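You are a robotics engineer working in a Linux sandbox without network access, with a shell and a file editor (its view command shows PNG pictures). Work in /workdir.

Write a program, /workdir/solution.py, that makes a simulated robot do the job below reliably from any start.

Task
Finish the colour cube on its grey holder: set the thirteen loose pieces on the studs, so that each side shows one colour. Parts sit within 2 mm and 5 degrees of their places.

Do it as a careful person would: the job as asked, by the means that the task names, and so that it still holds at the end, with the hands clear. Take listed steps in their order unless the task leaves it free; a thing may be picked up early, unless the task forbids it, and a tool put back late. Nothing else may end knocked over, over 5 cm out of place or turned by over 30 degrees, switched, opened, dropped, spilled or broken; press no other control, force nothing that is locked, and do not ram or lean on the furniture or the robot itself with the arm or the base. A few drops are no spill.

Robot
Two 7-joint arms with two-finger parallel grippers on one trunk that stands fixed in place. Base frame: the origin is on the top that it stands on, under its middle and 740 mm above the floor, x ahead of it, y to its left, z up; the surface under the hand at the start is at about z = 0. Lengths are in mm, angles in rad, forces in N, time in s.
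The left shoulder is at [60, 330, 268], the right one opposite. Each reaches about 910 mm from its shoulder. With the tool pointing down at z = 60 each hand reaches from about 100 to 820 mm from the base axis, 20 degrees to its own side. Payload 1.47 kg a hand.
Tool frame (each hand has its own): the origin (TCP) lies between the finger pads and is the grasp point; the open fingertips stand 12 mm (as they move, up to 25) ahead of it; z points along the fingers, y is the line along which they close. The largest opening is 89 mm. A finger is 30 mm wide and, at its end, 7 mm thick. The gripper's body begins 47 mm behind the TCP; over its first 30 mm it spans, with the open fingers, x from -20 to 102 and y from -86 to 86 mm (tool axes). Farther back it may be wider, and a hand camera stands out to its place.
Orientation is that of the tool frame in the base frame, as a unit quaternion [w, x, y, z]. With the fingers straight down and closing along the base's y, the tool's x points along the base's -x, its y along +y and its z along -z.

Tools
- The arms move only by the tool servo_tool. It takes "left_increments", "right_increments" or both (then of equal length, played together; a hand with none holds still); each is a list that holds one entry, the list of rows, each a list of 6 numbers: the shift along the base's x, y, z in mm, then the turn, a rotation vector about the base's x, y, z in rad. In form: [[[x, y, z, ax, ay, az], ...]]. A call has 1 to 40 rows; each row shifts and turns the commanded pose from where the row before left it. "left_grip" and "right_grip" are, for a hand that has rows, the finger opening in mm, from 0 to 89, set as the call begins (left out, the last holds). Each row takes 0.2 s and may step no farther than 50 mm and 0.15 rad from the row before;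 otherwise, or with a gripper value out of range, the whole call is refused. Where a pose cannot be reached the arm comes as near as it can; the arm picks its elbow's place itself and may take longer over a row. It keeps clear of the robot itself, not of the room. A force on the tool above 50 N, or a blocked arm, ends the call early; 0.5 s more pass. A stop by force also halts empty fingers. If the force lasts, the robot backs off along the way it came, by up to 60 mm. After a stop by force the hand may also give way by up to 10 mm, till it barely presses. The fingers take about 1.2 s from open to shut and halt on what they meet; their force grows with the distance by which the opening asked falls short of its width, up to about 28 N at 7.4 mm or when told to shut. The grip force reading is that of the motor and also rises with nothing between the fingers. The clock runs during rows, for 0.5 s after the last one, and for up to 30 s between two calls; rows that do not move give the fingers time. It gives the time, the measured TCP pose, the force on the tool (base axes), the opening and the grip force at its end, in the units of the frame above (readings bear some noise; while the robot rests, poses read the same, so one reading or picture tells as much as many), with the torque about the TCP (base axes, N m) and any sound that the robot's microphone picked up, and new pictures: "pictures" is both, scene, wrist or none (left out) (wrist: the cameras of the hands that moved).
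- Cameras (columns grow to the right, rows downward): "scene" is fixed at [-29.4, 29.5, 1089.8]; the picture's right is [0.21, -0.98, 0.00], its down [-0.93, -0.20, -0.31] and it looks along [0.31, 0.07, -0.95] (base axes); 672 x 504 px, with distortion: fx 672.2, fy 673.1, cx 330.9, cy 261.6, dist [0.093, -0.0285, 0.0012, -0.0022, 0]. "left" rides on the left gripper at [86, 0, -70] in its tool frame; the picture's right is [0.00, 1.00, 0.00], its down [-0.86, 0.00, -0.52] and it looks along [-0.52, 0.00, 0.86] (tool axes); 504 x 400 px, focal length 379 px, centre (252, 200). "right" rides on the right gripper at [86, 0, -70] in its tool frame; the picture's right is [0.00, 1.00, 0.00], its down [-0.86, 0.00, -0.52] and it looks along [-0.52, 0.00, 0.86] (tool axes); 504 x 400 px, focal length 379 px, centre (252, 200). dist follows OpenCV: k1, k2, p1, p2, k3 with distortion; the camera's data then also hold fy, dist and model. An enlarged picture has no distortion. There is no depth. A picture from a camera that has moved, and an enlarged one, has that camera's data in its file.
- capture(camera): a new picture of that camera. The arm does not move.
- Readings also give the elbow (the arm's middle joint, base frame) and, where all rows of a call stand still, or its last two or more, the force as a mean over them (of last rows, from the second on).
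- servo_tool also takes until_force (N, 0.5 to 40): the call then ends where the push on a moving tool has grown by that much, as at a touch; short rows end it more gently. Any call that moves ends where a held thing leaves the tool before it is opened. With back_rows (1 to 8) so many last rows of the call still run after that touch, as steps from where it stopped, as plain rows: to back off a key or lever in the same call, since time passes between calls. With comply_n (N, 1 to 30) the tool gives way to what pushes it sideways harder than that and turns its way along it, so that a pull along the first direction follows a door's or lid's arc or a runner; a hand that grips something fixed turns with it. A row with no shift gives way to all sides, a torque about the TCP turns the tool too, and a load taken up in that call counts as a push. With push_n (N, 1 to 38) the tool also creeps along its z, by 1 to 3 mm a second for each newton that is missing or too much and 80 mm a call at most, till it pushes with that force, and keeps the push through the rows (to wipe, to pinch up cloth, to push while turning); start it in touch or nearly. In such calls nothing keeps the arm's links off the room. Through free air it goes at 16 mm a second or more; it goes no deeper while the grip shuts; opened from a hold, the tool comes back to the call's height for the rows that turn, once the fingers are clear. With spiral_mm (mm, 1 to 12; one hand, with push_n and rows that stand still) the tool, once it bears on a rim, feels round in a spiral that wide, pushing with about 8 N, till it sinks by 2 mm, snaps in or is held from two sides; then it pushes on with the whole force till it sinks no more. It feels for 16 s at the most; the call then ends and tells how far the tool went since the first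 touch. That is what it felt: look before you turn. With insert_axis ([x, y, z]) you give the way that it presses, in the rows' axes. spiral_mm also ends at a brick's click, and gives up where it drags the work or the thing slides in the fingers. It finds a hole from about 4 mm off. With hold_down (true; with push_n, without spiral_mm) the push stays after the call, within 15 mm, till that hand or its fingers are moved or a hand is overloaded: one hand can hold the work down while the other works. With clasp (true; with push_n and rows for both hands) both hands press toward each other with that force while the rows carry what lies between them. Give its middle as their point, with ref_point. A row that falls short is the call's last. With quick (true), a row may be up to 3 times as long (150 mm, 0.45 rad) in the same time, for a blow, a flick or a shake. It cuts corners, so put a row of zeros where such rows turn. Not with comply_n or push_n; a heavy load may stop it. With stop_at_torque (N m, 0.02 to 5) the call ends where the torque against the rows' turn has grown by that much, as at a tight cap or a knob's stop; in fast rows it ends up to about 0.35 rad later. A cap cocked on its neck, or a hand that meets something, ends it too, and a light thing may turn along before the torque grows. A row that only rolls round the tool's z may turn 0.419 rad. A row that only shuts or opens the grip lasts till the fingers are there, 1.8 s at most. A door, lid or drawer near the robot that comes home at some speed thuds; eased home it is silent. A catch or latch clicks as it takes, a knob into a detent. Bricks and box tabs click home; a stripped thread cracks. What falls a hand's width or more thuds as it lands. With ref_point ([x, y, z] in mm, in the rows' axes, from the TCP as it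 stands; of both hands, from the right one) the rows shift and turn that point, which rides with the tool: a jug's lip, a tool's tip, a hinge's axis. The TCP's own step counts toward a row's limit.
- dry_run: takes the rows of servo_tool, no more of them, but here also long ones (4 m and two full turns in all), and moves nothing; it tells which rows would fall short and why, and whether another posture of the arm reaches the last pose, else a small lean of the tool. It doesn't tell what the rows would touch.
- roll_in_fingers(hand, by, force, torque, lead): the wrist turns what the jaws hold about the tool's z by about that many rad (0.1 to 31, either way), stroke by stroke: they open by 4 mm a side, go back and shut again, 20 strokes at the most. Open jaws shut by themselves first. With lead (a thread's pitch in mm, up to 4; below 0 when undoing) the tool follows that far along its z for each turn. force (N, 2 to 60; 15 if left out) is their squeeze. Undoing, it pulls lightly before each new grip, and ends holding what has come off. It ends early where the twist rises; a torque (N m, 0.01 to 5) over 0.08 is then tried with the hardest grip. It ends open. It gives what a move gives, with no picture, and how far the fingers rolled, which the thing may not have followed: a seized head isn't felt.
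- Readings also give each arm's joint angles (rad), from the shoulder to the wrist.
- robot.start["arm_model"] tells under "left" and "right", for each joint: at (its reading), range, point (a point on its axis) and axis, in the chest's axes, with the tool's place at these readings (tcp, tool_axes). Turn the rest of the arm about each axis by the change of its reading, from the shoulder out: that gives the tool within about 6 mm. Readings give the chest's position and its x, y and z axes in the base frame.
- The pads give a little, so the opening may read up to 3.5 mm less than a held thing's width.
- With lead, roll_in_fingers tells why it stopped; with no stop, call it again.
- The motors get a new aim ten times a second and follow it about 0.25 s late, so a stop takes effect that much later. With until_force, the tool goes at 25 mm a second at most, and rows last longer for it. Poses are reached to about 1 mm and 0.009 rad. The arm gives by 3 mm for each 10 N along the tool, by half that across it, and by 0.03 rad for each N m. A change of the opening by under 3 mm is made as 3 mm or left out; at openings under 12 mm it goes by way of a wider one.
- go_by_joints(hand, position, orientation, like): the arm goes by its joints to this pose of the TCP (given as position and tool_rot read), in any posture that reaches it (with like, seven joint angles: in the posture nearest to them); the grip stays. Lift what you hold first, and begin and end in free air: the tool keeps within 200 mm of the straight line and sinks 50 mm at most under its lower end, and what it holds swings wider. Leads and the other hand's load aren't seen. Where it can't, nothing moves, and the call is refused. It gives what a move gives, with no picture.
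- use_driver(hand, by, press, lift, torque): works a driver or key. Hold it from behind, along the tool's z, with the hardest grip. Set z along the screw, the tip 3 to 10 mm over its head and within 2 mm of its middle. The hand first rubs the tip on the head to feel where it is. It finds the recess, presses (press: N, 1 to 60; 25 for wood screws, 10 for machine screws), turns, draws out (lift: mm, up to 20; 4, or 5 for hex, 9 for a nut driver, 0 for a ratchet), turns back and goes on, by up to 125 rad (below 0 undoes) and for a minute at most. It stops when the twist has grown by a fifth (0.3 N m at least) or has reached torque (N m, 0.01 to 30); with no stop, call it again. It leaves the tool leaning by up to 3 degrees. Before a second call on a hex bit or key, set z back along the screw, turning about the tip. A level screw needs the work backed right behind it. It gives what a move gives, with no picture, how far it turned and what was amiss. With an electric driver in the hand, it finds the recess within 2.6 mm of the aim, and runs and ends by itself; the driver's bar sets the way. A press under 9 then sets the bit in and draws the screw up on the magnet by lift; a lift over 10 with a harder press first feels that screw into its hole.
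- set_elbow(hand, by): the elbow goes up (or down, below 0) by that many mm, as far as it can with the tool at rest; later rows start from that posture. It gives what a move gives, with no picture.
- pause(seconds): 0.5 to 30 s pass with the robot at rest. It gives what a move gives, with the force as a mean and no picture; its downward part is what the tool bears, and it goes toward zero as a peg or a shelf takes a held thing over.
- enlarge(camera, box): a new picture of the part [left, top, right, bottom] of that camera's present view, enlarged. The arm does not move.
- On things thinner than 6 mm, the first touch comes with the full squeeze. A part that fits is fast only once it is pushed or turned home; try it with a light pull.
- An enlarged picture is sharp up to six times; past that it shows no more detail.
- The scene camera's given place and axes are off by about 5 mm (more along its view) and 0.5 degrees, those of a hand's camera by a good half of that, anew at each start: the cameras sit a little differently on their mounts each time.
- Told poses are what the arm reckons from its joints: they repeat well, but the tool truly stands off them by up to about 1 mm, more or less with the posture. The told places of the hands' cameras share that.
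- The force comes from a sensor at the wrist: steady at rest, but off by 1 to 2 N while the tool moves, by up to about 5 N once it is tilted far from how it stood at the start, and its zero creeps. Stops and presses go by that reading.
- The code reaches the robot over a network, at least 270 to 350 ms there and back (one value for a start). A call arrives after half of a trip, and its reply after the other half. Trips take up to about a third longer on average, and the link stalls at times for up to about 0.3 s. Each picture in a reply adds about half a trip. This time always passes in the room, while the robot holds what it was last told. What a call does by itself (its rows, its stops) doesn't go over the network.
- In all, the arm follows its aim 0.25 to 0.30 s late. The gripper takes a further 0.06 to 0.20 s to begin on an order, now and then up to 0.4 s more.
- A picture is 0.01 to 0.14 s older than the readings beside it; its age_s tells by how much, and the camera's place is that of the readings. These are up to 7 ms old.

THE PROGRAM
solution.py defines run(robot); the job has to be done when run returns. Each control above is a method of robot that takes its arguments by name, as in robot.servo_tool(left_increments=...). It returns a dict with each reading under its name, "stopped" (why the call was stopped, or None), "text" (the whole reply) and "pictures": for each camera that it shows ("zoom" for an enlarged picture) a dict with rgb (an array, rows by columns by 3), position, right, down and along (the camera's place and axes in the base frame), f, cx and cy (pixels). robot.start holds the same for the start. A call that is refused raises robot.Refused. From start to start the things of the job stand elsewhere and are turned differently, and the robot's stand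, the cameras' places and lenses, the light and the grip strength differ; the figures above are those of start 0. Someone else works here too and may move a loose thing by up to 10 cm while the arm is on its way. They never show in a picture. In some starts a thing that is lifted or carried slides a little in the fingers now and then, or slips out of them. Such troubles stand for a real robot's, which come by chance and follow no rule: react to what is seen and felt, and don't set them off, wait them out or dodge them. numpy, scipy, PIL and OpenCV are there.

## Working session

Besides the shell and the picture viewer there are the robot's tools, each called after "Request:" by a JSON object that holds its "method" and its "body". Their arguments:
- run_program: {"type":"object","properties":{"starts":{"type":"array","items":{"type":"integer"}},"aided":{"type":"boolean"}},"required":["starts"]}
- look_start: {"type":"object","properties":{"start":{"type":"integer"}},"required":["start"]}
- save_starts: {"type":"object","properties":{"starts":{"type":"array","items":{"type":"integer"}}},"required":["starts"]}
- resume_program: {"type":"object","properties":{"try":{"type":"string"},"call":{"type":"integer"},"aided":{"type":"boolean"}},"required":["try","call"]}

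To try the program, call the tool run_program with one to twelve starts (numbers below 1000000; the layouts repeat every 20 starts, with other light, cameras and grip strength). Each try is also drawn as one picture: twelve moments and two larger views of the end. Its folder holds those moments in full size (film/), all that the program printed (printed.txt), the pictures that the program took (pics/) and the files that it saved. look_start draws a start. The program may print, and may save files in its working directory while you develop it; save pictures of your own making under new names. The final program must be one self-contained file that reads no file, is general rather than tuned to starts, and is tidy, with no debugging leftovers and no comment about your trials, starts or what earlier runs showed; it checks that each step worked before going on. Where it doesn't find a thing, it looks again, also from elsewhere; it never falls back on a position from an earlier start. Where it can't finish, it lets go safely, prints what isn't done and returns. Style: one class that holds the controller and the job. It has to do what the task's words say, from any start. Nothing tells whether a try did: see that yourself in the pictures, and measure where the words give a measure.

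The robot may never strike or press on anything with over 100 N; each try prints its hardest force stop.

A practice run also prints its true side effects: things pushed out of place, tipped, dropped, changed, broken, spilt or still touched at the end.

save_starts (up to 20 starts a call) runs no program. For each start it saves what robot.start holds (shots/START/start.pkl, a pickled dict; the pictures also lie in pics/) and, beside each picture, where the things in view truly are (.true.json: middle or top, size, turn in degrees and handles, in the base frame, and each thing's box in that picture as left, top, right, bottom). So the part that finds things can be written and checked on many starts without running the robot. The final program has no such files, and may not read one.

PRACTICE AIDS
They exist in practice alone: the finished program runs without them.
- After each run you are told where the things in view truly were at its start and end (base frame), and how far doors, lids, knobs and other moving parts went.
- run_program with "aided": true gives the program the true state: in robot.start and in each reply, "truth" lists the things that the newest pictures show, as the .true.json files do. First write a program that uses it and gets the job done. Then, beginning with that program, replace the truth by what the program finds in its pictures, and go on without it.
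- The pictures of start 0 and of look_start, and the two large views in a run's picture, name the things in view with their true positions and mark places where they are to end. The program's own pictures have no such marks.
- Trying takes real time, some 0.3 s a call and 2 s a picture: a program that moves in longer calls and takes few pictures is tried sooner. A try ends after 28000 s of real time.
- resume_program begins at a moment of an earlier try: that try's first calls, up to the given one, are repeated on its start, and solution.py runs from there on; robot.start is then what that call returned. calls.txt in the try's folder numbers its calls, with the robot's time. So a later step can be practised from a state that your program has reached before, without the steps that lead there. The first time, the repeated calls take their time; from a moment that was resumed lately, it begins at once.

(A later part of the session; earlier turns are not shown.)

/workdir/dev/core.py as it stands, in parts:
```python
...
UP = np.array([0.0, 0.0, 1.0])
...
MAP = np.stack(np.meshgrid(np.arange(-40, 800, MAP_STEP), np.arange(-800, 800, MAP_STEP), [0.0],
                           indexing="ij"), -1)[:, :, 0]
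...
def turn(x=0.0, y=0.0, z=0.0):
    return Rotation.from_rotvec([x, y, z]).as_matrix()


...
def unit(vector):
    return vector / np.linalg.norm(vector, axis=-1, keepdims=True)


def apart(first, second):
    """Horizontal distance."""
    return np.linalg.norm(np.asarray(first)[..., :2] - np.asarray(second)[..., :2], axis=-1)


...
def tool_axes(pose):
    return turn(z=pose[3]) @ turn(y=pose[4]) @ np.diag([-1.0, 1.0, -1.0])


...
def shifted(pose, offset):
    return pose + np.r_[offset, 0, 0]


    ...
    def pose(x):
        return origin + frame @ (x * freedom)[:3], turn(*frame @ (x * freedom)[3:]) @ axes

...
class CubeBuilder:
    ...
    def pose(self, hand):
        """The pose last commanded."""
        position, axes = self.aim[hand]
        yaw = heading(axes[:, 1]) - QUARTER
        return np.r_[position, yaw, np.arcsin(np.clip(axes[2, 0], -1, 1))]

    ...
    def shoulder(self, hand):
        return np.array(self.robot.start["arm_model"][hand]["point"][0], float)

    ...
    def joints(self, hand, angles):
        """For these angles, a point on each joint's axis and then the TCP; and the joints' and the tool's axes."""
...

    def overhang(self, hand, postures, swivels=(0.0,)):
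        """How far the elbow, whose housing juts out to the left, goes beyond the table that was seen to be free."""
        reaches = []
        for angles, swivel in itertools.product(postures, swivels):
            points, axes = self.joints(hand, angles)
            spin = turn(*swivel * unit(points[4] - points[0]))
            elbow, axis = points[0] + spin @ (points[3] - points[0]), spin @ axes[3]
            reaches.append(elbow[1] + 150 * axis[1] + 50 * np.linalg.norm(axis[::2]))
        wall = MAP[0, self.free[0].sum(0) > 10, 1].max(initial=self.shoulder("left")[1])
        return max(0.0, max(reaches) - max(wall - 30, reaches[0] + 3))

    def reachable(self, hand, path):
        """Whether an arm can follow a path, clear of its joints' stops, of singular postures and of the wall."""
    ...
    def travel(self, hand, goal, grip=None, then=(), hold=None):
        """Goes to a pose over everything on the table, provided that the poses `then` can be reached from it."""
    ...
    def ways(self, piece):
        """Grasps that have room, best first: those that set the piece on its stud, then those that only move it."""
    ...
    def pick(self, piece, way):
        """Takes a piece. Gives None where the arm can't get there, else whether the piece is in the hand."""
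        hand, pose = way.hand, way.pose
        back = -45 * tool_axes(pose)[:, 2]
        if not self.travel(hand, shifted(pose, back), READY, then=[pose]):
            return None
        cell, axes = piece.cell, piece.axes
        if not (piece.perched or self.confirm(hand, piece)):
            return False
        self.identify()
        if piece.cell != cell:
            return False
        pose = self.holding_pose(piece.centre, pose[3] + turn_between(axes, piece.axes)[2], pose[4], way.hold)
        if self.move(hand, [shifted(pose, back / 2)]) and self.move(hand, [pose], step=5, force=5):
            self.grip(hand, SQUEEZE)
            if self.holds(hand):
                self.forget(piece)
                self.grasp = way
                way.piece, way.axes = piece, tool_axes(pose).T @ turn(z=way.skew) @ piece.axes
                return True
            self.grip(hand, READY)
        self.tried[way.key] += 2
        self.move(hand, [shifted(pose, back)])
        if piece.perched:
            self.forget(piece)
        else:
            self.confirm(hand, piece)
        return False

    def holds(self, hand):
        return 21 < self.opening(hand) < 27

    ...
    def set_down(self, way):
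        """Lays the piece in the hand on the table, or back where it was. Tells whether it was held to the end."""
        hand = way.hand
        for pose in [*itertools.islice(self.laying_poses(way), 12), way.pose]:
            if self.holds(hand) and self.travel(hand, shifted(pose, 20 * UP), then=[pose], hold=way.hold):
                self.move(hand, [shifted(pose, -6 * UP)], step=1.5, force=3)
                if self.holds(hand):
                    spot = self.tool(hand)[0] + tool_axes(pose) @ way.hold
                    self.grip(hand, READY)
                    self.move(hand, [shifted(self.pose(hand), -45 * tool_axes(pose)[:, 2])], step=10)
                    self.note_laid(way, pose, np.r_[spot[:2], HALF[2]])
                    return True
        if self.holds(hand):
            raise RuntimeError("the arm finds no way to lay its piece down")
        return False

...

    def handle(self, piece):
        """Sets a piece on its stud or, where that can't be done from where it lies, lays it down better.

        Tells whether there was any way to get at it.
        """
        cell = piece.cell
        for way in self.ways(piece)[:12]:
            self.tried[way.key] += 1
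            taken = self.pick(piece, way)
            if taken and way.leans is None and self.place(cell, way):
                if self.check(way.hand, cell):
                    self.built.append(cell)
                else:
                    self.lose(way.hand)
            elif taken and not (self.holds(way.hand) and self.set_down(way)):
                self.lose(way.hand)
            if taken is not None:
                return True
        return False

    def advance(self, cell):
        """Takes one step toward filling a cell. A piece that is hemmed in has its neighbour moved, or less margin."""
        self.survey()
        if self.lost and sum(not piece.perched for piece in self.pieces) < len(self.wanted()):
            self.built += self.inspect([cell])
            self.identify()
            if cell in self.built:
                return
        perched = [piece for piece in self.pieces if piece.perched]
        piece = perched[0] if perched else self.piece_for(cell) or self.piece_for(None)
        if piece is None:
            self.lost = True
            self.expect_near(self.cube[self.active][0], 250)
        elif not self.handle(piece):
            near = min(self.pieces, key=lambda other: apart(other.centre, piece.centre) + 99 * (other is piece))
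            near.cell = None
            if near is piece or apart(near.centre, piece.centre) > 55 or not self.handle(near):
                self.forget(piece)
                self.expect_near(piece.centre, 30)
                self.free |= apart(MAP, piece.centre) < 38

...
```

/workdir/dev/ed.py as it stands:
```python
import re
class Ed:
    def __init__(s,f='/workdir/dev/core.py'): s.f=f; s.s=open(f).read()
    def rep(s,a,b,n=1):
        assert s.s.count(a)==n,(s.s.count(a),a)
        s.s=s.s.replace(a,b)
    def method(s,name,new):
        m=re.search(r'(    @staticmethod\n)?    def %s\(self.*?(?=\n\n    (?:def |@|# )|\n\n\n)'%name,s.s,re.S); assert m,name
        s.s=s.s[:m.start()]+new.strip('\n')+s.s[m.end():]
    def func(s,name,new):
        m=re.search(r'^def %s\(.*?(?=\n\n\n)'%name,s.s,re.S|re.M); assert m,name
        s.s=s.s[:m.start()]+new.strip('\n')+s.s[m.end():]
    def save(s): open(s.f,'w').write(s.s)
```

```bash
cd /workdir && cat dev/t_upper.py; cat dev/tail.py | head -150; cat dev/mk.sh; ls runs | tail -40; tail -5 dev/core.py; sed -n 1380,1390p dev/core.py
```

```text
import pickle,glob,numpy as np,sys,re
sys.path.insert(0,'dev')
from core import *
np.set_printoptions(precision=2,suppress=True,linewidth=200)
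U=[];W=[]
for f in sorted(glob.glob('runs/01[5-9]_start*/moves.pkl')+glob.glob('runs/02*_start*/moves.pkl')):
    M,free,start=pickle.load(open(f,'rb'))
    me=CubeBuilder.__new__(CubeBuilder); me.robot=SimpleNamespace(start=start)
    cy=float(re.search(r'cal right \[\s*\S+\s+(\S+)',open(f.replace('moves.pkl','trace.txt')).read()).group(1))
    wall=MAP[0, free[0].sum(0) > 10, 1].max()
    bu=bw=None
    for m in M:
        if m['hand']!='left': continue
        a=np.array(m['after']); p,ax=me.joints('left',a)
        up=p[0]+((p[3]-p[0])@ax[2])*ax[2]
        r=(round(up[1]-cy),round(up[1]-wall),f.split('/')[1],m['n'],m['who'][:3],np.round(m['pos']),a)
        if bu is None or r[0]>bu[0]: bu=r
        r=(round(p[4:7,1].max()-cy),round(p[4:7,1].max()-wall),f.split('/')[1],m['n'],m['who'][:3],np.round(m['pos']),p[4:7,1])
        if bw is None or r[0]>bw[0]: bw=r
    U.append(bu);W.append(bw)
for r in sorted(U,key=lambda r:-r[0])[:14]: print(*r)
print()
for r in sorted(W,key=lambda r:-r[0])[:8]: print(*r)
print(np.array(start['arm_model']['left']['point']))


# ---- development harness
import sys, pickle, time, traceback
np.set_printoptions(precision=1, suppress=True, linewidth=250)
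_L = SimpleNamespace(me=None, lines=[], fits=[], views=[], n=0, truth=None, t=0.0, short=[], moves=[], last=None)
def _say(*a, loud=False):
    line = f"[{_L.n} {_L.t:.0f}] " + " ".join(str(np.round(x, 2)) if isinstance(x, (float, np.floating)) else str(x) for x in a)
    _L.lines.append(line)
    if loud: _L.short.append(line)
def _stack(): 
    f, out = sys._getframe(2), []
    while f and len(out) < 12:
        if not f.f_code.co_name.startswith(("_", "<")): out.append(f.f_code.co_name)
        f = f.f_back
    return out
class _Robot:
    def __init__(s, r): s.r = r; s.start = r.start; s.Refused = r.Refused
    def __getattr__(s, name):
        def _call(**k):
            _L.n += 1
            if _L.n == 1300: raise RuntimeError("call budget")
            try: out = getattr(s.r, name)(**k)
            except s.r.Refused as e: _say("REFUSED", name, _stack()[:3], str(e)[:150]); raise
            _L.t = out.get("t", _L.t)
            if out.get("truth") is not None and out.get("pictures"): _L.truth = out["truth"]
            if name == "dry_run":
                if "fall short" in out["text"]: _say("dry", _stack()[1:4], out["text"][:200])
            elif name in ("servo_tool", "go_by_joints"):
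                h = k.get("hand") or ("left" if "left_increments" in k else "right")
                _L.moves.append(dict(n=_L.n, name=name, hand=h, k=k, before=(_L.last or s.start)[h + "_joint angles"], after=out[h + "_joint angles"], stopped=out["stopped"], pos=out[h + "_position"], who=_stack()[:4])); _L.last = out
                extra = [x[:160] for x in out["text"].split("\n") if not x.startswith(("left", "right", "chest", "t:", "stopped", "truth", "stops so"))]
                _say("  ", "/".join(_stack()[:3]), h, out[h + "_position"], "o", out[h + "_opening"], "F", out[h + "_force"], (out["stopped"] or "")[:90], extra or "")
                if "leant" in out["text"]: _say("LEAN", _stack()[:3], extra, loud=True)
                if out["stopped"] and "until_force" not in k: _say("STOP", _stack()[:3], out[h + "_position"], out["stopped"][:70], loud=True)
            return out
        return _call
_refine = refine
def refine(view, model, origin, axes, freedom, frame=np.eye(3)):
    out = _refine(view, model, origin, axes, freedom, frame)
    who = [w for w in _stack() if w not in ("fit_loose_piece", "refine")][0]
    if who != "observe":
        edges = model(*out[1:]); _L.fits.append((who, _L.n, out[0], view.index, project(view, edges[:, 0])))
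    if who not in ("observe", "examine", "note_perched"): _say("   fit", who, "q", out[0], out[1], "d", (out[1] - origin) @ frame, np.degrees(turn_between(axes, out[2]) @ frame))
    return out
def _wrap(name, show):
    f = getattr(CubeBuilder, name)
    def _g(self, *a, **k):
        t = time.process_time(); out = f(self, *a, **k); show(self, out, *a, **k); return out
    setattr(CubeBuilder, name, _g)
def _pic(s, v, hand, *a):
    v.index = len(_L.views)
    _L.views.append(dict(png=cv2.imencode(".png", v.rgb.astype(np.uint8))[1], eye=v.eye, axes=v.axes, f=v.f, centre=v.centre, size=v.size, hand=hand, tool=s.tool(hand), opening=s.opening(hand), who=_stack()[:3], n=_L.n, args=a, truth=_L.truth, cube=s.cube.get(hand), built=list(s.built), locals={k: x for k, x in sys._getframe(2).f_locals.items() if k in ("cell", "face", "hold")}))
_wrap("picture", _pic)
def _near(p):
    T = [t for t in _L.truth or [] if "piece" in t["name"]]
    if not T: return ""
    t = min(T, key=lambda t: np.linalg.norm(t["centre"] - p)); return f'{t["name"][:4]} {np.array(t["centre"]) - p} yaw {t["yaw"]} tilt {t["tilt"]}'
def _labels(s, p):
    out = [""] * 6
    for f, c, q in p.colours: out[f] += "BKPTU."[colour_costs(c, s.palette()).argmin()]
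    return ",".join(out)
_wrap("examine", lambda s, p, hand, c: _say("  examine", c, "NONE q" if p is None else f"{p.centre} {_labels(s, p)}", [f for f in _L.fits if f[0] == "examine"][-1][2], _near(c if p is None else p.centre)))
_wrap("observe", lambda s, o, hand: _say("observed", len(s.pieces), "known", sum(p.cell is not None for p in s.pieces), "of", len(s.wanted()), "chance", s.chance.sum()))
_wrap("overview", lambda s, o, hand: _say("   wall", MAP[0, s.free[0].sum(0) > 10, 1].max(initial=0)))
_wrap("overhang", lambda s, o, hand, *p: o and _say("   overhang", o, _stack()[:4]))
_wrap("calibrate", lambda s, o, hand, *a: _say("cal", hand, s.cube[hand][0], np.degrees(heading(s.cube[hand][1][:, 0])), s.lens[hand].eye, loud=False))
_wrap("look_in_hand", lambda s, o, hand, cell, face, hold, tilt: _say("inhand", cell, face, None if o is None else (o[0] - hold, round(float(np.degrees(o[1])), 1)), _L.fits[-1][2], _near(s.tool(hand)[0]), loud=o is None))
_wrap("pick", lambda s, o, piece, way: _say("pick", way.key, way.pose[:3], o, way.hold, way.skew, loud=o is False or o and way.leans is not None and way.leans[0] != way.leans[1]))
_wrap("place", lambda s, o, cell, way: _say("place", cell, o))
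_wrap("check", lambda s, o, hand, cell: _say("check", cell, o, _near(cell_centre(*s.cube[hand], cell)), loud=not o))
_wrap("add_perched", lambda s, o, c, axes, trust: _say("  perched", c, "tilt", np.degrees(np.arccos(min(np.abs(axes[2]).max(), 1))), "q", trust, _near(c)))
_wrap("inspect", lambda s, o, cells, *a: _say("inspect", len(o), "of", len(cells), loud=len(o) != 13))
for _name in ("set_down", "lose"):
    if hasattr(CubeBuilder, _name): _wrap(_name, lambda s, o, *a, _name=_name: _say(_name, s.tool(s.active)[0], o, loud=o is False))
_build = CubeBuilder.build
def _build_logged(s):
    try: _build(s)
    except Exception: _say("EXC", traceback.format_exc()[-900:], loud=True); raise
CubeBuilder.build = _build_logged
_INJECT = 0
_travel = CubeBuilder.travel
def _travel_drop(s, hand, goal, grip=None, then=(), hold=None):
    if _INJECT and hold is not None and _stack()[0] == "place" and _L.drops < 3 and _L.rng.random() < 0.3:
        _L.drops += 1
        ok = _travel(s, hand, shifted(goal, np.r_[_L.rng.normal(size=2) * _L.rng.choice([2, 15, 35]), 0]), grip, then, hold)
        if ok:
            _say("DROP at", s.tool(hand)[0] - s.cube[hand][0], "built", len(s.built) - len(GIVEN), loud=True); s.grip(hand, 32); s.grip(hand, SQUEEZE)
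        return False
    return _travel(s, hand, goal, grip, then, hold)
CubeBuilder.travel = _travel_drop
def run(robot):
    _L.drops = 0; _L.rng = np.random.default_rng(int(robot.start["pictures"]["left"]["rgb"].sum()))
    t = time.time(); me = _L.me = CubeBuilder(_Robot(robot))
    try: me.run()
    except Exception as e: _say("EXC", traceback.format_exc(), loud=True)
    _say("palette", np.round(me.palette() * 100).tolist())
    _say("END open", me.wanted(), "pics", len(_L.views), "real", round(time.time() - t), loud=True)
    open("trace.txt", "w").write("\n".join(_L.lines) + "\n"); pickle.dump((_L.views, _L.fits), open("views.pkl", "wb")); pickle.dump((_L.moves, me.free, {k: v for k, v in robot.start.items() if k != "pictures"}), open("moves.pkl", "wb"))
    print("\n".join(_L.short[-14:]))
#!/bin/sh
cd /workdir
if [ "$1" = final ]; then cp dev/core.py solution.py; else cat dev/core.py dev/tail.py > solution.py; fi
if [ "$1" = inject ]; then sed -i 's/^_INJECT = 0/_INJECT = 1/' solution.py; fi
python3 -c "import ast,sys; ast.parse(open('solution.py').read())" && wc -l solution.py
018_start33
018_start34
018_start36
018_start41
018_start47
018_start50
019_start20
019_start21
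019_start29
019_start31
019_start37
019_start40
019_start41
019_start46
019_start49
019_start51
019_start61
019_start69
020_start102
020_start103
020_start104
020_start105
020_start107
020_start108
020_start110
020_start112
020_start113
020_start115
020_start118
020_start119
021_start201
021_start202
021_start203
021_start206
021_start209
021_start211
021_start212
021_start213
021_start214
021_start216
        print(f"Not done: the cells (x, y, layer) {self.wanted()}." if self.wanted() else "The cube is finished.")


def run(robot):
    CubeBuilder(robot).run()


def run(robot):
    CubeBuilder(robot).run()
```

```bash
cd /workdir && cp dev/core.py dev/core_v7.py && python3 - <<'EOF'
import sys
sys.path.insert(0,'dev')
from ed import Ed
e=Ed()
e.method('overhang','''    def overhang(self, hand, postures, swivels=(0.0,)):
        """How far the upper arm, the elbow's housing or the wrist goes beyond the table seen free on the left."""
        reaches = []
        for angles, swivel in itertools.product(postures, swivels):
            points, axes = self.joints(hand, angles)
            spin = turn(*swivel * unit(points[4] - points[0]))
            elbow, upper, hinge = np.array([points[3] - points[0], axes[2], axes[3]]) @ spin.T
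            housing = elbow[1] + 150 * hinge[1] + 50 * np.linalg.norm(hinge[::2])
            reaches.append(max(points[0, 1] + max(housing, elbow @ upper * upper[1] + 35), points[4:7, 1].max() + 70))
        wall = MAP[0, self.free[0].sum(0) > 10, 1].max(initial=self.shoulder("left")[1])
        return max(0.0, max(reaches) - max(wall - 30, reaches[0] + 3))
''')
e.rep('''            if self.holds(hand) and self.travel(hand, shifted(pose, 20 * UP), then=[pose], hold=way.hold):
''','''            back = -45 * tool_axes(pose)[:, 2]
            if self.holds(hand) and self.travel(hand, shifted(pose, 20 * UP), then=[pose, shifted(pose, back)],
                                                hold=way.hold):
''')
e.rep('''[shifted(self.pose(hand), -45 * tool_axes(pose)[:, 2])], step=10)''','''[shifted(self.pose(hand), back)], step=10)''')
e.rep('''    def handle(self, piece):
        """Sets a piece on its stud or, where that can't be done from where it lies, lays it down better.

        Tells whether there was any way to get at it.
        """
        cell = piece.cell
        for way in self.ways(piece)[:12]:
''','''    def handle(self, piece, aside=False):
        """Sets a piece on its stud or, where that can't be done from where it lies, lays it down better.

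        With `aside` it is only moved out of the way. Tells whether there was any way to get at it.
        """
        cell = piece.cell
        for way in [way for way in self.ways(piece) if way.leans or not aside][:12]:
''')
e.rep('''            near.cell = None
            if near is piece or apart(near.centre, piece.centre) > 55 or not self.handle(near):
''','''            if near is piece or apart(near.centre, piece.centre) > 55 or not self.handle(near, aside=True):
''')
e.save()
EOF
diff dev/core_v7.py dev/core.py; awk 'length>120' dev/core.py; sh dev/mk.sh inject
```

```text
545c545
<         """How far the elbow, whose housing juts out to the left, goes beyond the table that was seen to be free."""
---
>         """How far the upper arm, the elbow's housing or the wrist goes beyond the table seen free on the left."""
550,551c550,552
<             elbow, axis = points[0] + spin @ (points[3] - points[0]), spin @ axes[3]
<             reaches.append(elbow[1] + 150 * axis[1] + 50 * np.linalg.norm(axis[::2]))
---
>             elbow, upper, hinge = np.array([points[3] - points[0], axes[2], axes[3]]) @ spin.T
>             housing = elbow[1] + 150 * hinge[1] + 50 * np.linalg.norm(hinge[::2])
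>             reaches.append(max(points[0, 1] + max(housing, elbow @ upper * upper[1] + 35), points[4:7, 1].max() + 70))
1120c1121,1123
<             if self.holds(hand) and self.travel(hand, shifted(pose, 20 * UP), then=[pose], hold=way.hold):
---
>             back = -45 * tool_axes(pose)[:, 2]
>             if self.holds(hand) and self.travel(hand, shifted(pose, 20 * UP), then=[pose, shifted(pose, back)],
>                                                 hold=way.hold):
1125c1128
<                     self.move(hand, [shifted(self.pose(hand), -45 * tool_axes(pose)[:, 2])], step=10)
---
>                     self.move(hand, [shifted(self.pose(hand), back)], step=10)
1291c1294
<     def handle(self, piece):
---
>     def handle(self, piece, aside=False):
1294c1297
<         Tells whether there was any way to get at it.
---
>         With `aside` it is only moved out of the way. Tells whether there was any way to get at it.
1297c1300
<         for way in self.ways(piece)[:12]:
---
>         for way in [way for way in self.ways(piece) if way.leans or not aside][:12]:
1326,1327c1329
<             near.cell = None
<             if near is piece or apart(near.centre, piece.centre) > 55 or not self.handle(near):
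---
>             if near is piece or apart(near.centre, piece.centre) > 55 or not self.handle(near, aside=True):
1485 solution.py
```

Request:
{"method": "run_program", "body": {"starts": [202,211,301,303,305,307,310,315,317,318], "aided": true}}

```text
start 202: the program ran to its end; ended at 1396 s after 714 calls; force stops 0; side effects: none; picture: runs/022_start202/film.png
truly, at the start (base frame, mm): studded piece middle [270.0, 166.0, 17.0], turned 25.0 degrees; studded piece middle [260.0, -233.0, 17.0], turned -124.0 degrees; studded piece middle [303.0, -115.0, 17.0], turned 92.0 degrees; studded piece middle [201.0, 267.0, 17.0], turned 14.0 degrees; plain piece middle [269.0, -160.0, 12.0], turned 6.0 degrees; edge piece middle [424.0, 19.0, 12.0], turned -84.0 degrees; edge piece middle [345.0, 189.0, 12.0], turned 27.0 degrees; edge piece middle [129.0, -90.0, 12.0], turned -94.0 degrees; edge piece middle [419.0, 209.0, 12.0], turned -166.0 degrees; corner piece middle [404.0, 109.0, 12.0], turned -10.0 degrees; corner piece middle [246.0, 382.0, 12.0], turned -35.0 degrees; corner piece middle [128.0, 135.0, 12.0], turned -88.0 degrees; corner piece middle [54.0, 135.0, 12.0], turned 64.0 degrees; cube leaflet middle [583.0, 40.0, 133.0], turned -90.0 degrees; tennis ball middle [444.0, 365.0, 33.0], turned 98.0 degrees
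truly, at the end (base frame, mm): studded piece middle [314.0, 65.0, 59.0], turned -90.0 degrees; studded piece middle [314.0, 15.0, 59.0], turned -91.0 degrees; studded piece middle [264.0, 15.0, 59.0], turned -90.0 degrees; studded piece middle [264.0, 65.0, 59.0], turned -90.0 degrees; plain piece middle [289.0, 40.0, 80.0], turned -180.0 degrees; edge piece middle [314.0, 40.0, 80.0], turned -89.0 degrees; edge piece middle [264.0, 40.0, 80.0], turned -90.0 degrees; edge piece middle [289.0, 65.0, 80.0], turned -90.0 degrees; edge piece middle [289.0, 15.0, 80.0], turned -90.0 degrees; corner piece middle [314.0, 66.0, 80.0], turned -89.0 degrees; corner piece middle [314.0, 15.0, 80.0], turned -90.0 degrees; corner piece middle [264.0, 15.0, 80.0], turned -88.0 degrees; corner piece middle [264.0, 65.0, 80.0], turned -89.0 degrees; tennis ball middle [444.0, 365.0, 33.0], turned 98.0 degrees; fan motor middle [369.0, -540.0, 11.0], turned -90.0 degrees; fan shell middle [247.0, -560.0, 11.0], turned -87.0 degrees
The cube is finished.
[111 222] DROP at [ 72.3   2.  123.6] built 0
[286 560] DROP at [-25.1 -29.1 123.7] built 2
[373 733] DROP at [-22.7 -84.3 123.6] built 3
[411 809] pick ((-1, 1, 1), 'right', 4, (0, 1.08)) [257.6 -62.6  34.4] True [-4.  0. 22.] 0
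[674 1309] STOP ['swing', 'travel', 'place'] [181.9, 122.7, 223.4] stopped (right hand): the held thing left the tool; the commanded pose
[714 1395] END open [] pics 276 real 1360

start 211: the program ran to its end; ended at 1161 s after 635 calls; force stops 0; side effects: none; picture: runs/022_start211/film.png
truly, at the start (base frame, mm): studded piece middle [350.0, 322.0, 17.0], turned -142.0 degrees; studded piece middle [387.0, -132.0, 17.0], turned -8.0 degrees; studded piece middle [347.0, -228.0, 17.0], turned -82.0 degrees; studded piece middle [160.0, 31.0, 17.0], turned -90.0 degrees; plain piece middle [310.0, -326.0, 12.0], turned -166.0 degrees; edge piece middle [163.0, 80.0, 12.0], turned -116.0 degrees; edge piece middle [218.0, -304.0, 12.0], turned 41.0 degrees; edge piece middle [377.0, -82.0, 12.0], turned -85.0 degrees; edge piece middle [276.0, -193.0, 12.0], turned -106.0 degrees; corner piece middle [226.0, 76.0, 12.0], turned -124.0 degrees; corner piece middle [56.0, 180.0, 12.0], turned 147.0 degrees; corner piece middle [354.0, 44.0, 12.0], turned 124.0 degrees; corner piece middle [355.0, -182.0, 12.0], turned -18.0 degrees; tennis ball middle [432.0, 244.0, 33.0], turned 92.0 degrees; cube leaflet middle [533.0, -60.0, 133.0], turned -90.0 degrees
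truly, at the end (base frame, mm): studded piece middle [264.0, -35.0, 59.0], turned -90.0 degrees; studded piece middle [264.0, -85.0, 59.0], turned -90.0 degrees; studded piece middle [214.0, -85.0, 59.0], turned -90.0 degrees; studded piece middle [214.0, -35.0, 59.0], turned -90.0 degrees; plain piece middle [239.0, -60.0, 80.0], turned 89.0 degrees; edge piece middle [264.0, -60.0, 80.0], turned -90.0 degrees; edge piece middle [214.0, -60.0, 80.0], turned -90.0 degrees; edge piece middle [239.0, -35.0, 80.0], turned -91.0 degrees; edge piece middle [239.0, -85.0, 80.0], turned -90.0 degrees; corner piece middle [264.0, -35.0, 80.0], turned -90.0 degrees; corner piece middle [264.0, -84.0, 80.0], turned -90.0 degrees; corner piece middle [214.0, -85.0, 80.0], turned -90.0 degrees; corner piece middle [214.0, -35.0, 80.0], turned -90.0 degrees; tennis ball middle [432.0, 244.0, 33.0], turned 92.0 degrees; cube leaflet middle [533.0, -60.0, 133.0], turned -90.0 degrees
The cube is finished.
[112 197] pick ((1, 1, 1), 'left', 0, None) [349.5 321.6  42.1] False [ 0.  0. 30.] 0
[170 295] DROP at [ 45.3 -37.5 124.2] built 1
[193 344] pick ((1, -1, 1), 'right', 4, (0, 1.08)) [349.9   1.4  41.5] True [ 0.  0. 29.] 0
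[274 493] DROP at [  2.5   3.7 149.1] built 4
[303 548] pick ((0, 0, 2), 'left', 4, (0, 1.08)) [382.7 -33.1  34.4] True [-4.  0. 22.] 0
[328 601] DROP at [ -0.5   3.1 149.3] built 4
[419 786] pick ((0, 0, 2), 'right', 4, (0, 1.08)) [198.4  84.7  34.4] True [-4.  0. 22.] -0.3
[635 1161] END open [] pics 187 real 1121

start 301: the program ran to its end; ended at 1421 s after 756 calls; force stops 0; side effects: none; picture: runs/022_start301/film.png
truly, at the start (base frame, mm): studded piece middle [340.0, 265.0, 17.0], turned 178.0 degrees; studded piece middle [330.0, -11.0, 17.0], turned 61.0 degrees; studded piece middle [175.0, -422.0, 17.0], turned 75.0 degrees; studded piece middle [249.0, 88.0, 17.0], turned -123.0 degrees; plain piece middle [202.0, -199.0, 12.0], turned 145.0 degrees; edge piece middle [252.0, -36.0, 12.0], turned 75.0 degrees; edge piece middle [428.0, 18.0, 12.0], turned -134.0 degrees; edge piece middle [346.0, -466.0, 12.0], turned -174.0 degrees; edge piece middle [476.0, -132.0, 12.0], turned 59.0 degrees; corner piece middle [349.0, -259.0, 12.0], turned -40.0 degrees; corner piece middle [306.0, 136.0, 12.0], turned 169.0 degrees; corner piece middle [282.0, -180.0, 12.0], turned 5.0 degrees; corner piece middle [191.0, -291.0, 12.0], turned -159.0 degrees; tennis ball middle [532.0, 159.0, 33.0], turned 108.0 degrees; cube leaflet middle [633.0, -110.0, 133.0], turned -90.0 degrees
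truly, at the end (base frame, mm): studded piece middle [364.0, -85.0, 59.0], turned -90.0 degrees; studded piece middle [364.0, -135.0, 59.0], turned -90.0 degrees; studded piece middle [314.0, -135.0, 59.0], turned -90.0 degrees; studded piece middle [314.0, -85.0, 59.0], turned -90.0 degrees; plain piece middle [339.0, -110.0, 80.0], turned 91.0 degrees; edge piece middle [364.0, -110.0, 80.0], turned -90.0 degrees; edge piece middle [314.0, -110.0, 80.0], turned -90.0 degrees; edge piece middle [339.0, -85.0, 80.0], turned -90.0 degrees; edge piece middle [339.0, -135.0, 80.0], turned -90.0 degrees; corner piece middle [364.0, -84.0, 80.0], turned -90.0 degrees; corner piece middle [364.0, -135.0, 80.0], turned -90.0 degrees; corner piece middle [314.0, -135.0, 80.0], turned -90.0 degrees; corner piece middle [314.0, -85.0, 80.0], turned -89.0 degrees; tennis ball middle [532.0, 159.0, 33.0], turned 108.0 degrees; cube leaflet middle [633.0, -110.0, 133.0], turned -90.0 degrees
The cube is finished.
[185 308] DROP at [-33.4  71.6 123.8] built 3
[207 357] inspect 0 of 1
[213 374] pick (None, 'right', 0, (-0.35, 0.87)) [415.  -37.2  35.8] True [-4.  0. 22.] 0
[239 434] pick ((-1, 1, 1), 'right', 4, (0, 1.08)) [ 356.9 -348.9   34.4] True [-4.  0. 22.] 0
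[317 581] DROP at [ 48.3 -11.3 148.9] built 5
[441 824] pick (None, 'right', 2, (0, 0)) [ 469.4 -129.3   40.2] False [ 7.  0. 28.] 0
[447 840] pick ((1, 0, 2), 'right', 4, (-0.35, 0.87)) [505.6 -80.2  31.8] True [-4.  0. 22.] 0
[503 946] DROP at [  6.3  42.2 149.2] built 7
[582 1117] pick ((0, 1, 2), 'left', 4, (0, 1.08)) [402.9  59.3  34.5] True [-4.  0. 22.] 0
[756 1421] END open [] pics 255 real 1380

start 303: the program ran to its end; ended at 902 s after 474 calls; force stops 0; side effects: none; picture: runs/022_start303/film.png
truly, at the start (base frame, mm): studded piece middle [191.0, 96.0, 17.0], turned 31.0 degrees; studded piece middle [238.0, -135.0, 17.0], turned 40.0 degrees; studded piece middle [188.0, -252.0, 17.0], turned -40.0 degrees; studded piece middle [307.0, 243.0, 17.0], turned 140.0 degrees; plain piece middle [384.0, -109.0, 12.0], turned -79.0 degrees; edge piece middle [457.0, -7.0, 12.0], turned 103.0 degrees; edge piece middle [244.0, -59.0, 12.0], turned 50.0 degrees; edge piece middle [386.0, -178.0, 12.0], turned -126.0 degrees; edge piece middle [256.0, 95.0, 12.0], turned -24.0 degrees; corner piece middle [352.0, -296.0, 12.0], turned -107.0 degrees; corner piece middle [413.0, 143.0, 12.0], turned 48.0 degrees; corner piece middle [435.0, -203.0, 12.0], turned -58.0 degrees; corner piece middle [411.0, -26.0, 12.0], turned 21.0 degrees; cube leaflet middle [617.0, -69.0, 133.0], turned -94.0 degrees; tennis ball middle [489.0, 322.0, 33.0], turned 77.0 degrees
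truly, at the end (base frame, mm): studded piece middle [364.0, 15.0, 59.0], turned -89.0 degrees; studded piece middle [364.0, -35.0, 59.0], turned -90.0 degrees; studded piece middle [314.0, -35.0, 59.0], turned -90.0 degrees; studded piece middle [314.0, 15.0, 59.0], turned -89.0 degrees; plain piece middle [339.0, -10.0, 80.0], turned 90.0 degrees; edge piece middle [364.0, -10.0, 80.0], turned -90.0 degrees; edge piece middle [314.0, -10.0, 80.0], turned -89.0 degrees; edge piece middle [339.0, 15.0, 80.0], turned -90.0 degrees; edge piece middle [339.0, -35.0, 80.0], turned -89.0 degrees; corner piece middle [364.0, 15.0, 80.0], turned -88.0 degrees; corner piece middle [364.0, -35.0, 80.0], turned -89.0 degrees; corner piece middle [314.0, -35.0, 80.0], turned -89.0 degrees; corner piece middle [314.0, 15.0, 80.0], turned -88.0 degrees; tennis ball middle [489.0, 322.0, 33.0], turned 77.0 degrees; fan motor middle [419.0, -590.0, 11.0], turned -90.0 degrees
The cube is finished.
[240 443] pick ((1, 0, 2), 'right', 1, None) [455.9  -6.8  42.2] False [ 0.  0. 30.] 0
[363 679] DROP at [ 31.1 -60.4 148.8] built 10
[378 707] pick ((1, -1, 2), 'right', 4, (0, 1.08)) [ 384.1 -209.4   34.6] True [-4.  0. 22.] 0
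[474 902] END open [] pics 143 real 857

start 305: the program ran to its end; ended at 987 s after 558 calls; force stops 0; side effects: none; picture: runs/022_start305/film.png
truly, at the start (base frame, mm): studded piece middle [269.0, 93.0, 17.0], turned -165.0 degrees; studded piece middle [474.0, 23.0, 17.0], turned -134.0 degrees; studded piece middle [149.0, 47.0, 17.0], turned -172.0 degrees; studded piece middle [335.0, 219.0, 17.0], turned -132.0 degrees; plain piece middle [223.0, -132.0, 12.0], turned -134.0 degrees; edge piece middle [436.0, -49.0, 12.0], turned -127.0 degrees; edge piece middle [311.0, -143.0, 12.0], turned -12.0 degrees; edge piece middle [463.0, -104.0, 12.0], turned 144.0 degrees; edge piece middle [474.0, 167.0, 12.0], turned -62.0 degrees; corner piece middle [381.0, -322.0, 12.0], turned 55.0 degrees; corner piece middle [409.0, -107.0, 12.0], turned 3.0 degrees; corner piece middle [342.0, 143.0, 12.0], turned 174.0 degrees; corner piece middle [318.0, 297.0, 12.0], turned 21.0 degrees; tennis ball middle [486.0, 310.0, 33.0], turned 68.0 degrees; cube leaflet middle [634.0, 7.0, 133.0], turned -90.0 degrees
truly, at the end (base frame, mm): studded piece middle [364.0, 15.0, 59.0], turned -91.0 degrees; studded piece middle [364.0, -35.0, 59.0], turned -90.0 degrees; studded piece middle [314.0, -35.0, 59.0], turned -90.0 degrees; studded piece middle [314.0, 15.0, 59.0], turned -90.0 degrees; plain piece middle [339.0, -10.0, 80.0], turned 0.0 degrees; edge piece middle [364.0, -10.0, 80.0], turned -90.0 degrees; edge piece middle [314.0, -10.0, 80.0], turned -90.0 degrees; edge piece middle [339.0, 15.0, 80.0], turned -90.0 degrees; edge piece middle [339.0, -35.0, 80.0], turned -90.0 degrees; corner piece middle [364.0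, 15.0, 80.0], turned -90.0 degrees; corner piece middle [364.0, -35.0, 80.0], turned -90.0 degrees; corner piece middle [314.0, -35.0, 80.0], turned -90.0 degrees; corner piece middle [314.0, 15.0, 80.0], turned -90.0 degrees; tennis ball middle [486.0, 310.0, 33.0], turned 68.0 degrees; fan motor middle [419.0, -590.0, 11.0], turned -90.0 degrees
The cube is finished.
[107 178] DROP at [ 31.3  38.3 123.4] built 0
[131 223] pick ((1, 1, 1), 'left', 4, (0, 1.08)) [415.7 183.6  34.6] True [-4.  0. 22.] 0.3
[257 429] DROP at [ 32.9   0.9 148.5] built 5
[302 525] pick ((1, 0, 2), 'right', 4, (0, 1.08)) [377.  222.5  34.7] True [-4.  0. 22.] 0
[324 569] DROP at [ 40.1  10.5 148.4] built 5
[419 740] pick ((0, -1, 2), 'left', 3, None) [475.7 163.5  42.4] False [-4.  0. 30.] 0
[450 793] pick ((1, 1, 2), 'right', 1, None) [ 380.4 -321.3   42.2] False [ 0.  0. 30.] 0
[558 987] END open [] pics 166 real 936

start 307: the program ran to its end; ended at 1004 s after 560 calls; force stops 0; side effects: none; picture: runs/022_start307/film.png
truly, at the start (base frame, mm): studded piece middle [103.0, 25.0, 17.0], turned 127.0 degrees; studded piece middle [349.0, -147.0, 17.0], turned -35.0 degrees; studded piece middle [418.0, -252.0, 17.0], turned -12.0 degrees; studded piece middle [376.0, -80.0, 17.0], turned -86.0 degrees; plain piece middle [310.0, -70.0, 12.0], turned 34.0 degrees; edge piece middle [367.0, 172.0, 12.0], turned -113.0 degrees; edge piece middle [434.0, -105.0, 12.0], turned 116.0 degrees; edge piece middle [233.0, -182.0, 12.0], turned 25.0 degrees; edge piece middle [238.0, 158.0, 12.0], turned 130.0 degrees; corner piece middle [317.0, 222.0, 12.0], turned -24.0 degrees; corner piece middle [437.0, 67.0, 12.0], turned -66.0 degrees; corner piece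 middle [245.0, -312.0, 12.0], turned -58.0 degrees; corner piece middle [226.0, -85.0, 12.0], turned -54.0 degrees; tennis ball middle [504.0, 375.0, 33.0], turned 55.0 degrees; cube leaflet middle [580.0, 47.0, 133.0], turned -89.0 degrees
truly, at the end (base frame, mm): studded piece middle [314.0, 65.0, 59.0], turned -89.0 degrees; studded piece middle [314.0, 15.0, 59.0], turned -90.0 degrees; studded piece middle [264.0, 15.0, 59.0], turned -90.0 degrees; studded piece middle [264.0, 65.0, 59.0], turned -90.0 degrees; plain piece middle [289.0, 40.0, 80.0], turned 180.0 degrees; edge piece middle [314.0, 40.0, 80.0], turned -90.0 degrees; edge piece middle [264.0, 40.0, 80.0], turned -90.0 degrees; edge piece middle [289.0, 65.0, 80.0], turned -89.0 degrees; edge piece middle [289.0, 15.0, 80.0], turned -90.0 degrees; corner piece middle [314.0, 65.0, 80.0], turned -89.0 degrees; corner piece middle [315.0, 15.0, 80.0], turned -90.0 degrees; corner piece middle [264.0, 15.0, 80.0], turned -90.0 degrees; corner piece middle [264.0, 65.0, 80.0], turned -90.0 degrees; tennis ball middle [504.0, 375.0, 33.0], turned 55.0 degrees; fan motor middle [369.0, -540.0, 11.0], turned -90.0 degrees; fan shell middle [247.0, -560.0, 11.0], turned -87.0 degrees
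The cube is finished.
[166 299] DROP at [ -4.4 -22.  123.9] built 1
[197 352] pick (None, 'left', 0, (-0.35, 0.87)) [ 41.6 165.6  31.7] False [-4.  0. 22.] 0
[243 424] pick ((1, -1, 1), 'right', 4, (-0.35, 0.87)) [370.  293.1  31.4] True [-4.  0. 22.] 0
[453 814] DROP at [ 34.7 -88.  149.1] built 10
[474 854] pick ((1, -1, 2), 'left', 4, (0, 1.08)) [286.8 -66.2  34.5] True [-4.  0. 22.] 0
[560 1004] END open [] pics 160 real 959

start 310: the program ran to its end; ended at 1157 s after 645 calls; force stops 0; side effects: none; picture: runs/022_start310/film.png
truly, at the start (base frame, mm): studded piece middle [126.0, 167.0, 17.0], turned -158.0 degrees; studded piece middle [394.0, -171.0, 17.0], turned 70.0 degrees; studded piece middle [145.0, 62.0, 17.0], turned 99.0 degrees; studded piece middle [276.0, 138.0, 17.0], turned 127.0 degrees; plain piece middle [224.0, 27.0, 12.0], turned -160.0 degrees; edge piece middle [418.0, 251.0, 12.0], turned 97.0 degrees; edge piece middle [225.0, -245.0, 12.0], turned 167.0 degrees; edge piece middle [328.0, -253.0, 12.0], turned 129.0 degrees; edge piece middle [231.0, 375.0, 12.0], turned -9.0 degrees; corner piece middle [195.0, 180.0, 12.0], turned 137.0 degrees; corner piece middle [167.0, 268.0, 12.0], turned 96.0 degrees; corner piece middle [224.0, -89.0, 12.0], turned 136.0 degrees; corner piece middle [463.0, 1.0, 12.0], turned -165.0 degrees; cube leaflet middle [627.0, -8.0, 133.0], turned -88.0 degrees; tennis ball middle [509.0, 386.0, 33.0], turned 93.0 degrees
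truly, at the end (base frame, mm): studded piece middle [364.0, 65.0, 59.0], turned -90.0 degrees; studded piece middle [364.0, 15.0, 59.0], turned -90.0 degrees; studded piece middle [314.0, 15.0, 59.0], turned -90.0 degrees; studded piece middle [314.0, 65.0, 59.0], turned -89.0 degrees; plain piece middle [339.0, 40.0, 80.0], turned 0.0 degrees; edge piece middle [364.0, 40.0, 80.0], turned -91.0 degrees; edge piece middle [314.0, 40.0, 80.0], turned -89.0 degrees; edge piece middle [339.0, 65.0, 80.0], turned -90.0 degrees; edge piece middle [339.0, 15.0, 80.0], turned -90.0 degrees; corner piece middle [364.0, 65.0, 80.0], turned -90.0 degrees; corner piece middle [364.0, 15.0, 80.0], turned -89.0 degrees; corner piece middle [314.0, 16.0, 80.0], turned -90.0 degrees; corner piece middle [314.0, 65.0, 80.0], turned -90.0 degrees; tennis ball middle [509.0, 386.0, 33.0], turned 93.0 degrees; fan motor middle [419.0, -540.0, 11.0], turned -90.0 degrees; fan shell middle [297.0, -560.0, 11.0], turned -87.0 degrees
The cube is finished.
[191 320] pick ((-1, 1, 1), 'right', 1, None) [275.8 138.2  42.3] False [ 0.  0. 30.] 0
[206 350] DROP at [-67.9  20.8 122.9] built 3
[255 452] pick (None, 'left', 4, (-0.35, 0.87)) [238.9  59.8  31.9] True [-4.  0. 22.] -0.3
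[296 521] pick ((0, 0, 2), 'left', 0, None) [223.3  27.4  42.1] False [ 0.  0. 30.] 0
[344 614] DROP at [-47.3   7.4 149.9] built 6
[403 721] pick (None, 'right', 3, (0, 1.08)) [105.2  23.2  34.1] True [-4.  0. 22.] 0
[420 763] pick ((-1, 0, 2), 'right', 4, (0, 1.08)) [405.2 -94.5  34.3] True [-4.  0. 22.] 0
[580 1038] DROP at [-39.6 -56.4 148.3] built 11
[645 1156] END open [] pics 192 real 1095

start 315: the program ran to its end; ended at 1655 s after 872 calls; force stops 0; side effects: none; picture: runs/022_start315/film.png
truly, at the start (base frame, mm): studded piece middle [225.0, 76.0, 17.0], turned 94.0 degrees; studded piece middle [144.0, -93.0, 17.0], turned -114.0 degrees; studded piece middle [243.0, -401.0, 17.0], turned -81.0 degrees; studded piece middle [363.0, 161.0, 17.0], turned -84.0 degrees; plain piece middle [426.0, -18.0, 12.0], turned 92.0 degrees; edge piece middle [298.0, 56.0, 12.0], turned -176.0 degrees; edge piece middle [179.0, -147.0, 12.0], turned 57.0 degrees; edge piece middle [258.0, -279.0, 12.0], turned -119.0 degrees; edge piece middle [193.0, 214.0, 12.0], turned 178.0 degrees; corner piece middle [398.0, -269.0, 12.0], turned 61.0 degrees; corner piece middle [139.0, 24.0, 12.0], turned 80.0 degrees; corner piece middle [357.0, -396.0, 12.0], turned 55.0 degrees; corner piece middle [353.0, 277.0, 12.0], turned 64.0 degrees; tennis ball middle [508.0, 275.0, 33.0], turned 89.0 degrees; cube leaflet middle [575.0, -28.0, 133.0], turned -92.0 degrees
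truly, at the end (base frame, mm): studded piece middle [314.0, -35.0, 59.0], turned -90.0 degrees; studded piece middle [314.0, -85.0, 59.0], turned -91.0 degrees; studded piece middle [264.0, -85.0, 59.0], turned -90.0 degrees; studded piece middle [264.0, -35.0, 59.0], turned -90.0 degrees; plain piece middle [289.0, -60.0, 80.0], turned -90.0 degrees; edge piece middle [314.0, -60.0, 80.0], turned -90.0 degrees; edge piece middle [264.0, -60.0, 80.0], turned -90.0 degrees; edge piece middle [289.0, -35.0, 80.0], turned -90.0 degrees; edge piece middle [289.0, -85.0, 80.0], turned -91.0 degrees; corner piece middle [314.0, -35.0, 80.0], turned -90.0 degrees; corner piece middle [314.0, -85.0, 80.0], turned -91.0 degrees; corner piece middle [264.0, -84.0, 80.0], turned -90.0 degrees; corner piece middle [265.0, -35.0, 80.0], turned -90.0 degrees; tennis ball middle [508.0, 275.0, 33.0], turned 89.0 degrees
The cube is finished.
[122 212] pick ((1, 1, 1), 'left', 0, None) [225.5  73.5  42.2] False [ 0.  0. 30.] 0
[199 355] DROP at [-49.7 -29.4 123.4] built 2
[235 425] pick (None, 'right', 4, (-0.35, 0.87)) [ 170.  -108.6   31.9] True [-4.  0. 22.] 0
[279 503] STOP ['move', 'travel', 'place'] [305.3, 50.9, 90.1] stopped in row 7 (right hand): the held thing left the tool; the comma
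[301 548] DROP at [-38.5  58.  123.8] built 3
[434 786] STOP ['move', 'travel', 'place'] [269.3, -208.2, 85.9] stopped in row 5 (left hand): the held thing left the tool; the comman
[484 885] DROP at [  0.5  32.8 148.9] built 7
[531 984] pick (None, 'right', 0, (0, 0)) [135.2  24.1  34.2] False [-4.  0. 22.] 0
[610 1156] pick (None, 'left', 3, (-0.35, 0.87)) [101.6  96.2  31.6] True [-4.  0. 22.] 0
[641 1215] pick ((0, 1, 2), 'left', 4, (-0.35, 0.87)) [329.8 166.   31.6] True [-4.  0. 22.] 0
[668 1264] STOP ['move', 'travel', 'place'] [327.0, 143.2, 85.3] stopped in row 6 (left hand): the held thing left the tool; the comman
[721 1369] STOP ['move', 'travel', 'place'] [285.4, 16.3, 153.8] stopped in row 8 (left hand): the held thing left the tool; the comman
[872 1655] END open [] pics 335 real 1614

start 317: the program ran to its end; ended at 1079 s after 585 calls; force stops 0; side effects: none; picture: runs/022_start317/film.png
truly, at the start (base frame, mm): studded piece middle [422.0, 113.0, 17.0], turned 88.0 degrees; studded piece middle [366.0, -350.0, 17.0], turned -49.0 degrees; studded piece middle [402.0, -166.0, 17.0], turned 124.0 degrees; studded piece middle [141.0, -81.0, 17.0], turned -178.0 degrees; plain piece middle [248.0, -61.0, 12.0], turned -86.0 degrees; edge piece middle [300.0, 237.0, 12.0], turned -179.0 degrees; edge piece middle [367.0, -286.0, 12.0], turned 16.0 degrees; edge piece middle [270.0, -218.0, 12.0], turned 116.0 degrees; edge piece middle [227.0, 200.0, 12.0], turned 98.0 degrees; corner piece middle [217.0, -363.0, 12.0], turned 60.0 degrees; corner piece middle [292.0, 83.0, 12.0], turned 31.0 degrees; corner piece middle [158.0, -231.0, 12.0], turned 28.0 degrees; corner piece middle [454.0, 213.0, 12.0], turned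 22.0 degrees; cube leaflet middle [621.0, -44.0, 133.0], turned -87.0 degrees; tennis ball middle [546.0, 284.0, 33.0], turned 64.0 degrees
truly, at the end (base frame, mm): studded piece middle [364.0, -35.0, 59.0], turned -90.0 degrees; studded piece middle [364.0, -85.0, 59.0], turned -90.0 degrees; studded piece middle [314.0, -85.0, 59.0], turned -90.0 degrees; studded piece middle [314.0, -35.0, 59.0], turned -90.0 degrees; plain piece middle [339.0, -60.0, 80.0], turned 89.0 degrees; edge piece middle [364.0, -60.0, 80.0], turned -90.0 degrees; edge piece middle [314.0, -60.0, 80.0], turned -90.0 degrees; edge piece middle [339.0, -35.0, 80.0], turned -90.0 degrees; edge piece middle [339.0, -85.0, 80.0], turned -89.0 degrees; corner piece middle [364.0, -35.0, 80.0], turned -90.0 degrees; corner piece middle [364.0, -85.0, 80.0], turned -90.0 degrees; corner piece middle [314.0, -85.0, 80.0], turned -91.0 degrees; corner piece middle [314.0, -35.0, 80.0], turned -91.0 degrees; tennis ball middle [546.0, 284.0, 33.0], turned 64.0 degrees
The cube is finished.
[111 198] DROP at [ 26.7  25.3 123.4] built 0
[156 302] inspect 1 of 1
[208 392] DROP at [-50.4  32.7 123.6] built 3
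[229 435] inspect 0 of 1
[237 450] pick (None, 'left', 3, (0, 1.08)) [194.5 -26.2  38.4] True [-4.  0. 22.] 0
[259 498] pick ((-1, 1, 1), 'left', 4, (0, 1.08)) [353.8 143.8  34.3] True [-4.  0. 22.] 0
[272 523] pick ((-1, 1, 1), 'left', 1, None) [358.6 154.2  42.5] False [ 0.  0. 30.] 0
[298 577] DROP at [-63.7 -27.1 124.1] built 3
[585 1078] END open [] pics 176 real 1036

start 318: the program ran to its end; ended at 1137 s after 607 calls; force stops 0; side effects: none; picture: runs/022_start318/film.png
truly, at the start (base frame, mm): studded piece middle [475.0, -53.0, 17.0], turned -55.0 degrees; studded piece middle [498.0, -279.0, 17.0], turned 179.0 degrees; studded piece middle [368.0, -217.0, 17.0], turned -121.0 degrees; studded piece middle [188.0, 177.0, 17.0], turned -155.0 degrees; plain piece middle [243.0, 21.0, 12.0], turned 98.0 degrees; edge piece middle [367.0, 96.0, 12.0], turned 52.0 degrees; edge piece middle [174.0, -263.0, 12.0], turned -51.0 degrees; edge piece middle [243.0, -116.0, 12.0], turned 180.0 degrees; edge piece middle [170.0, -6.0, 12.0], turned 81.0 degrees; corner piece middle [433.0, -168.0, 12.0], turned -22.0 degrees; corner piece middle [248.0, 120.0, 12.0], turned 137.0 degrees; corner piece middle [446.0, -117.0, 12.0], turned -60.0 degrees; corner piece middle [361.0, 269.0, 12.0], turned 31.0 degrees; cube leaflet middle [633.0, -60.0, 133.0], turned -90.0 degrees; tennis ball middle [565.0, 249.0, 33.0], turned 123.0 degrees
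truly, at the end (base frame, mm): studded piece middle [364.0, -85.0, 59.0], turned -90.0 degrees; studded piece middle [314.0, -85.0, 59.0], turned -90.0 degrees; studded piece middle [314.0, -35.0, 59.0], turned -90.0 degrees; plain piece middle [339.0, -60.0, 80.0], turned -90.0 degrees; edge piece middle [364.0, -60.0, 80.0], turned -90.0 degrees; edge piece middle [314.0, -60.0, 80.0], turned -90.0 degrees; edge piece middle [339.0, -35.0, 80.0], turned -90.0 degrees; edge piece middle [339.0, -85.0, 80.0], turned -90.0 degrees; corner piece middle [364.0, -35.0, 80.0], turned -90.0 degrees; corner piece middle [364.0, -85.0, 80.0], turned -90.0 degrees; corner piece middle [314.0, -85.0, 80.0], turned -90.0 degrees; corner piece middle [314.0, -35.0, 80.0], turned -90.0 degrees; tennis ball middle [565.0, 249.0, 33.0], turned 123.0 degrees
The cube is finished.
[169 299] DROP at [-20.5 -26.8 124. ] built 2
[196 353] pick ((-1, -1, 1), 'right', 4, (0, 1.08)) [210.7 -75.8  34.4] True [-4.  0. 22.] 0
[212 389] DROP at [-17.2 -49.4 123.5] built 2
[233 433] pick ((-1, -1, 1), 'right', 4, (-0.35, 0.87)) [ 357.3 -223.9   31.7] True [-4.  0. 22.] 0
[316 593] DROP at [ 29.7  26.8 148.9] built 5
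[382 734] inspect 0 of 1
[607 1137] END open [] pics 187 real 1090
```

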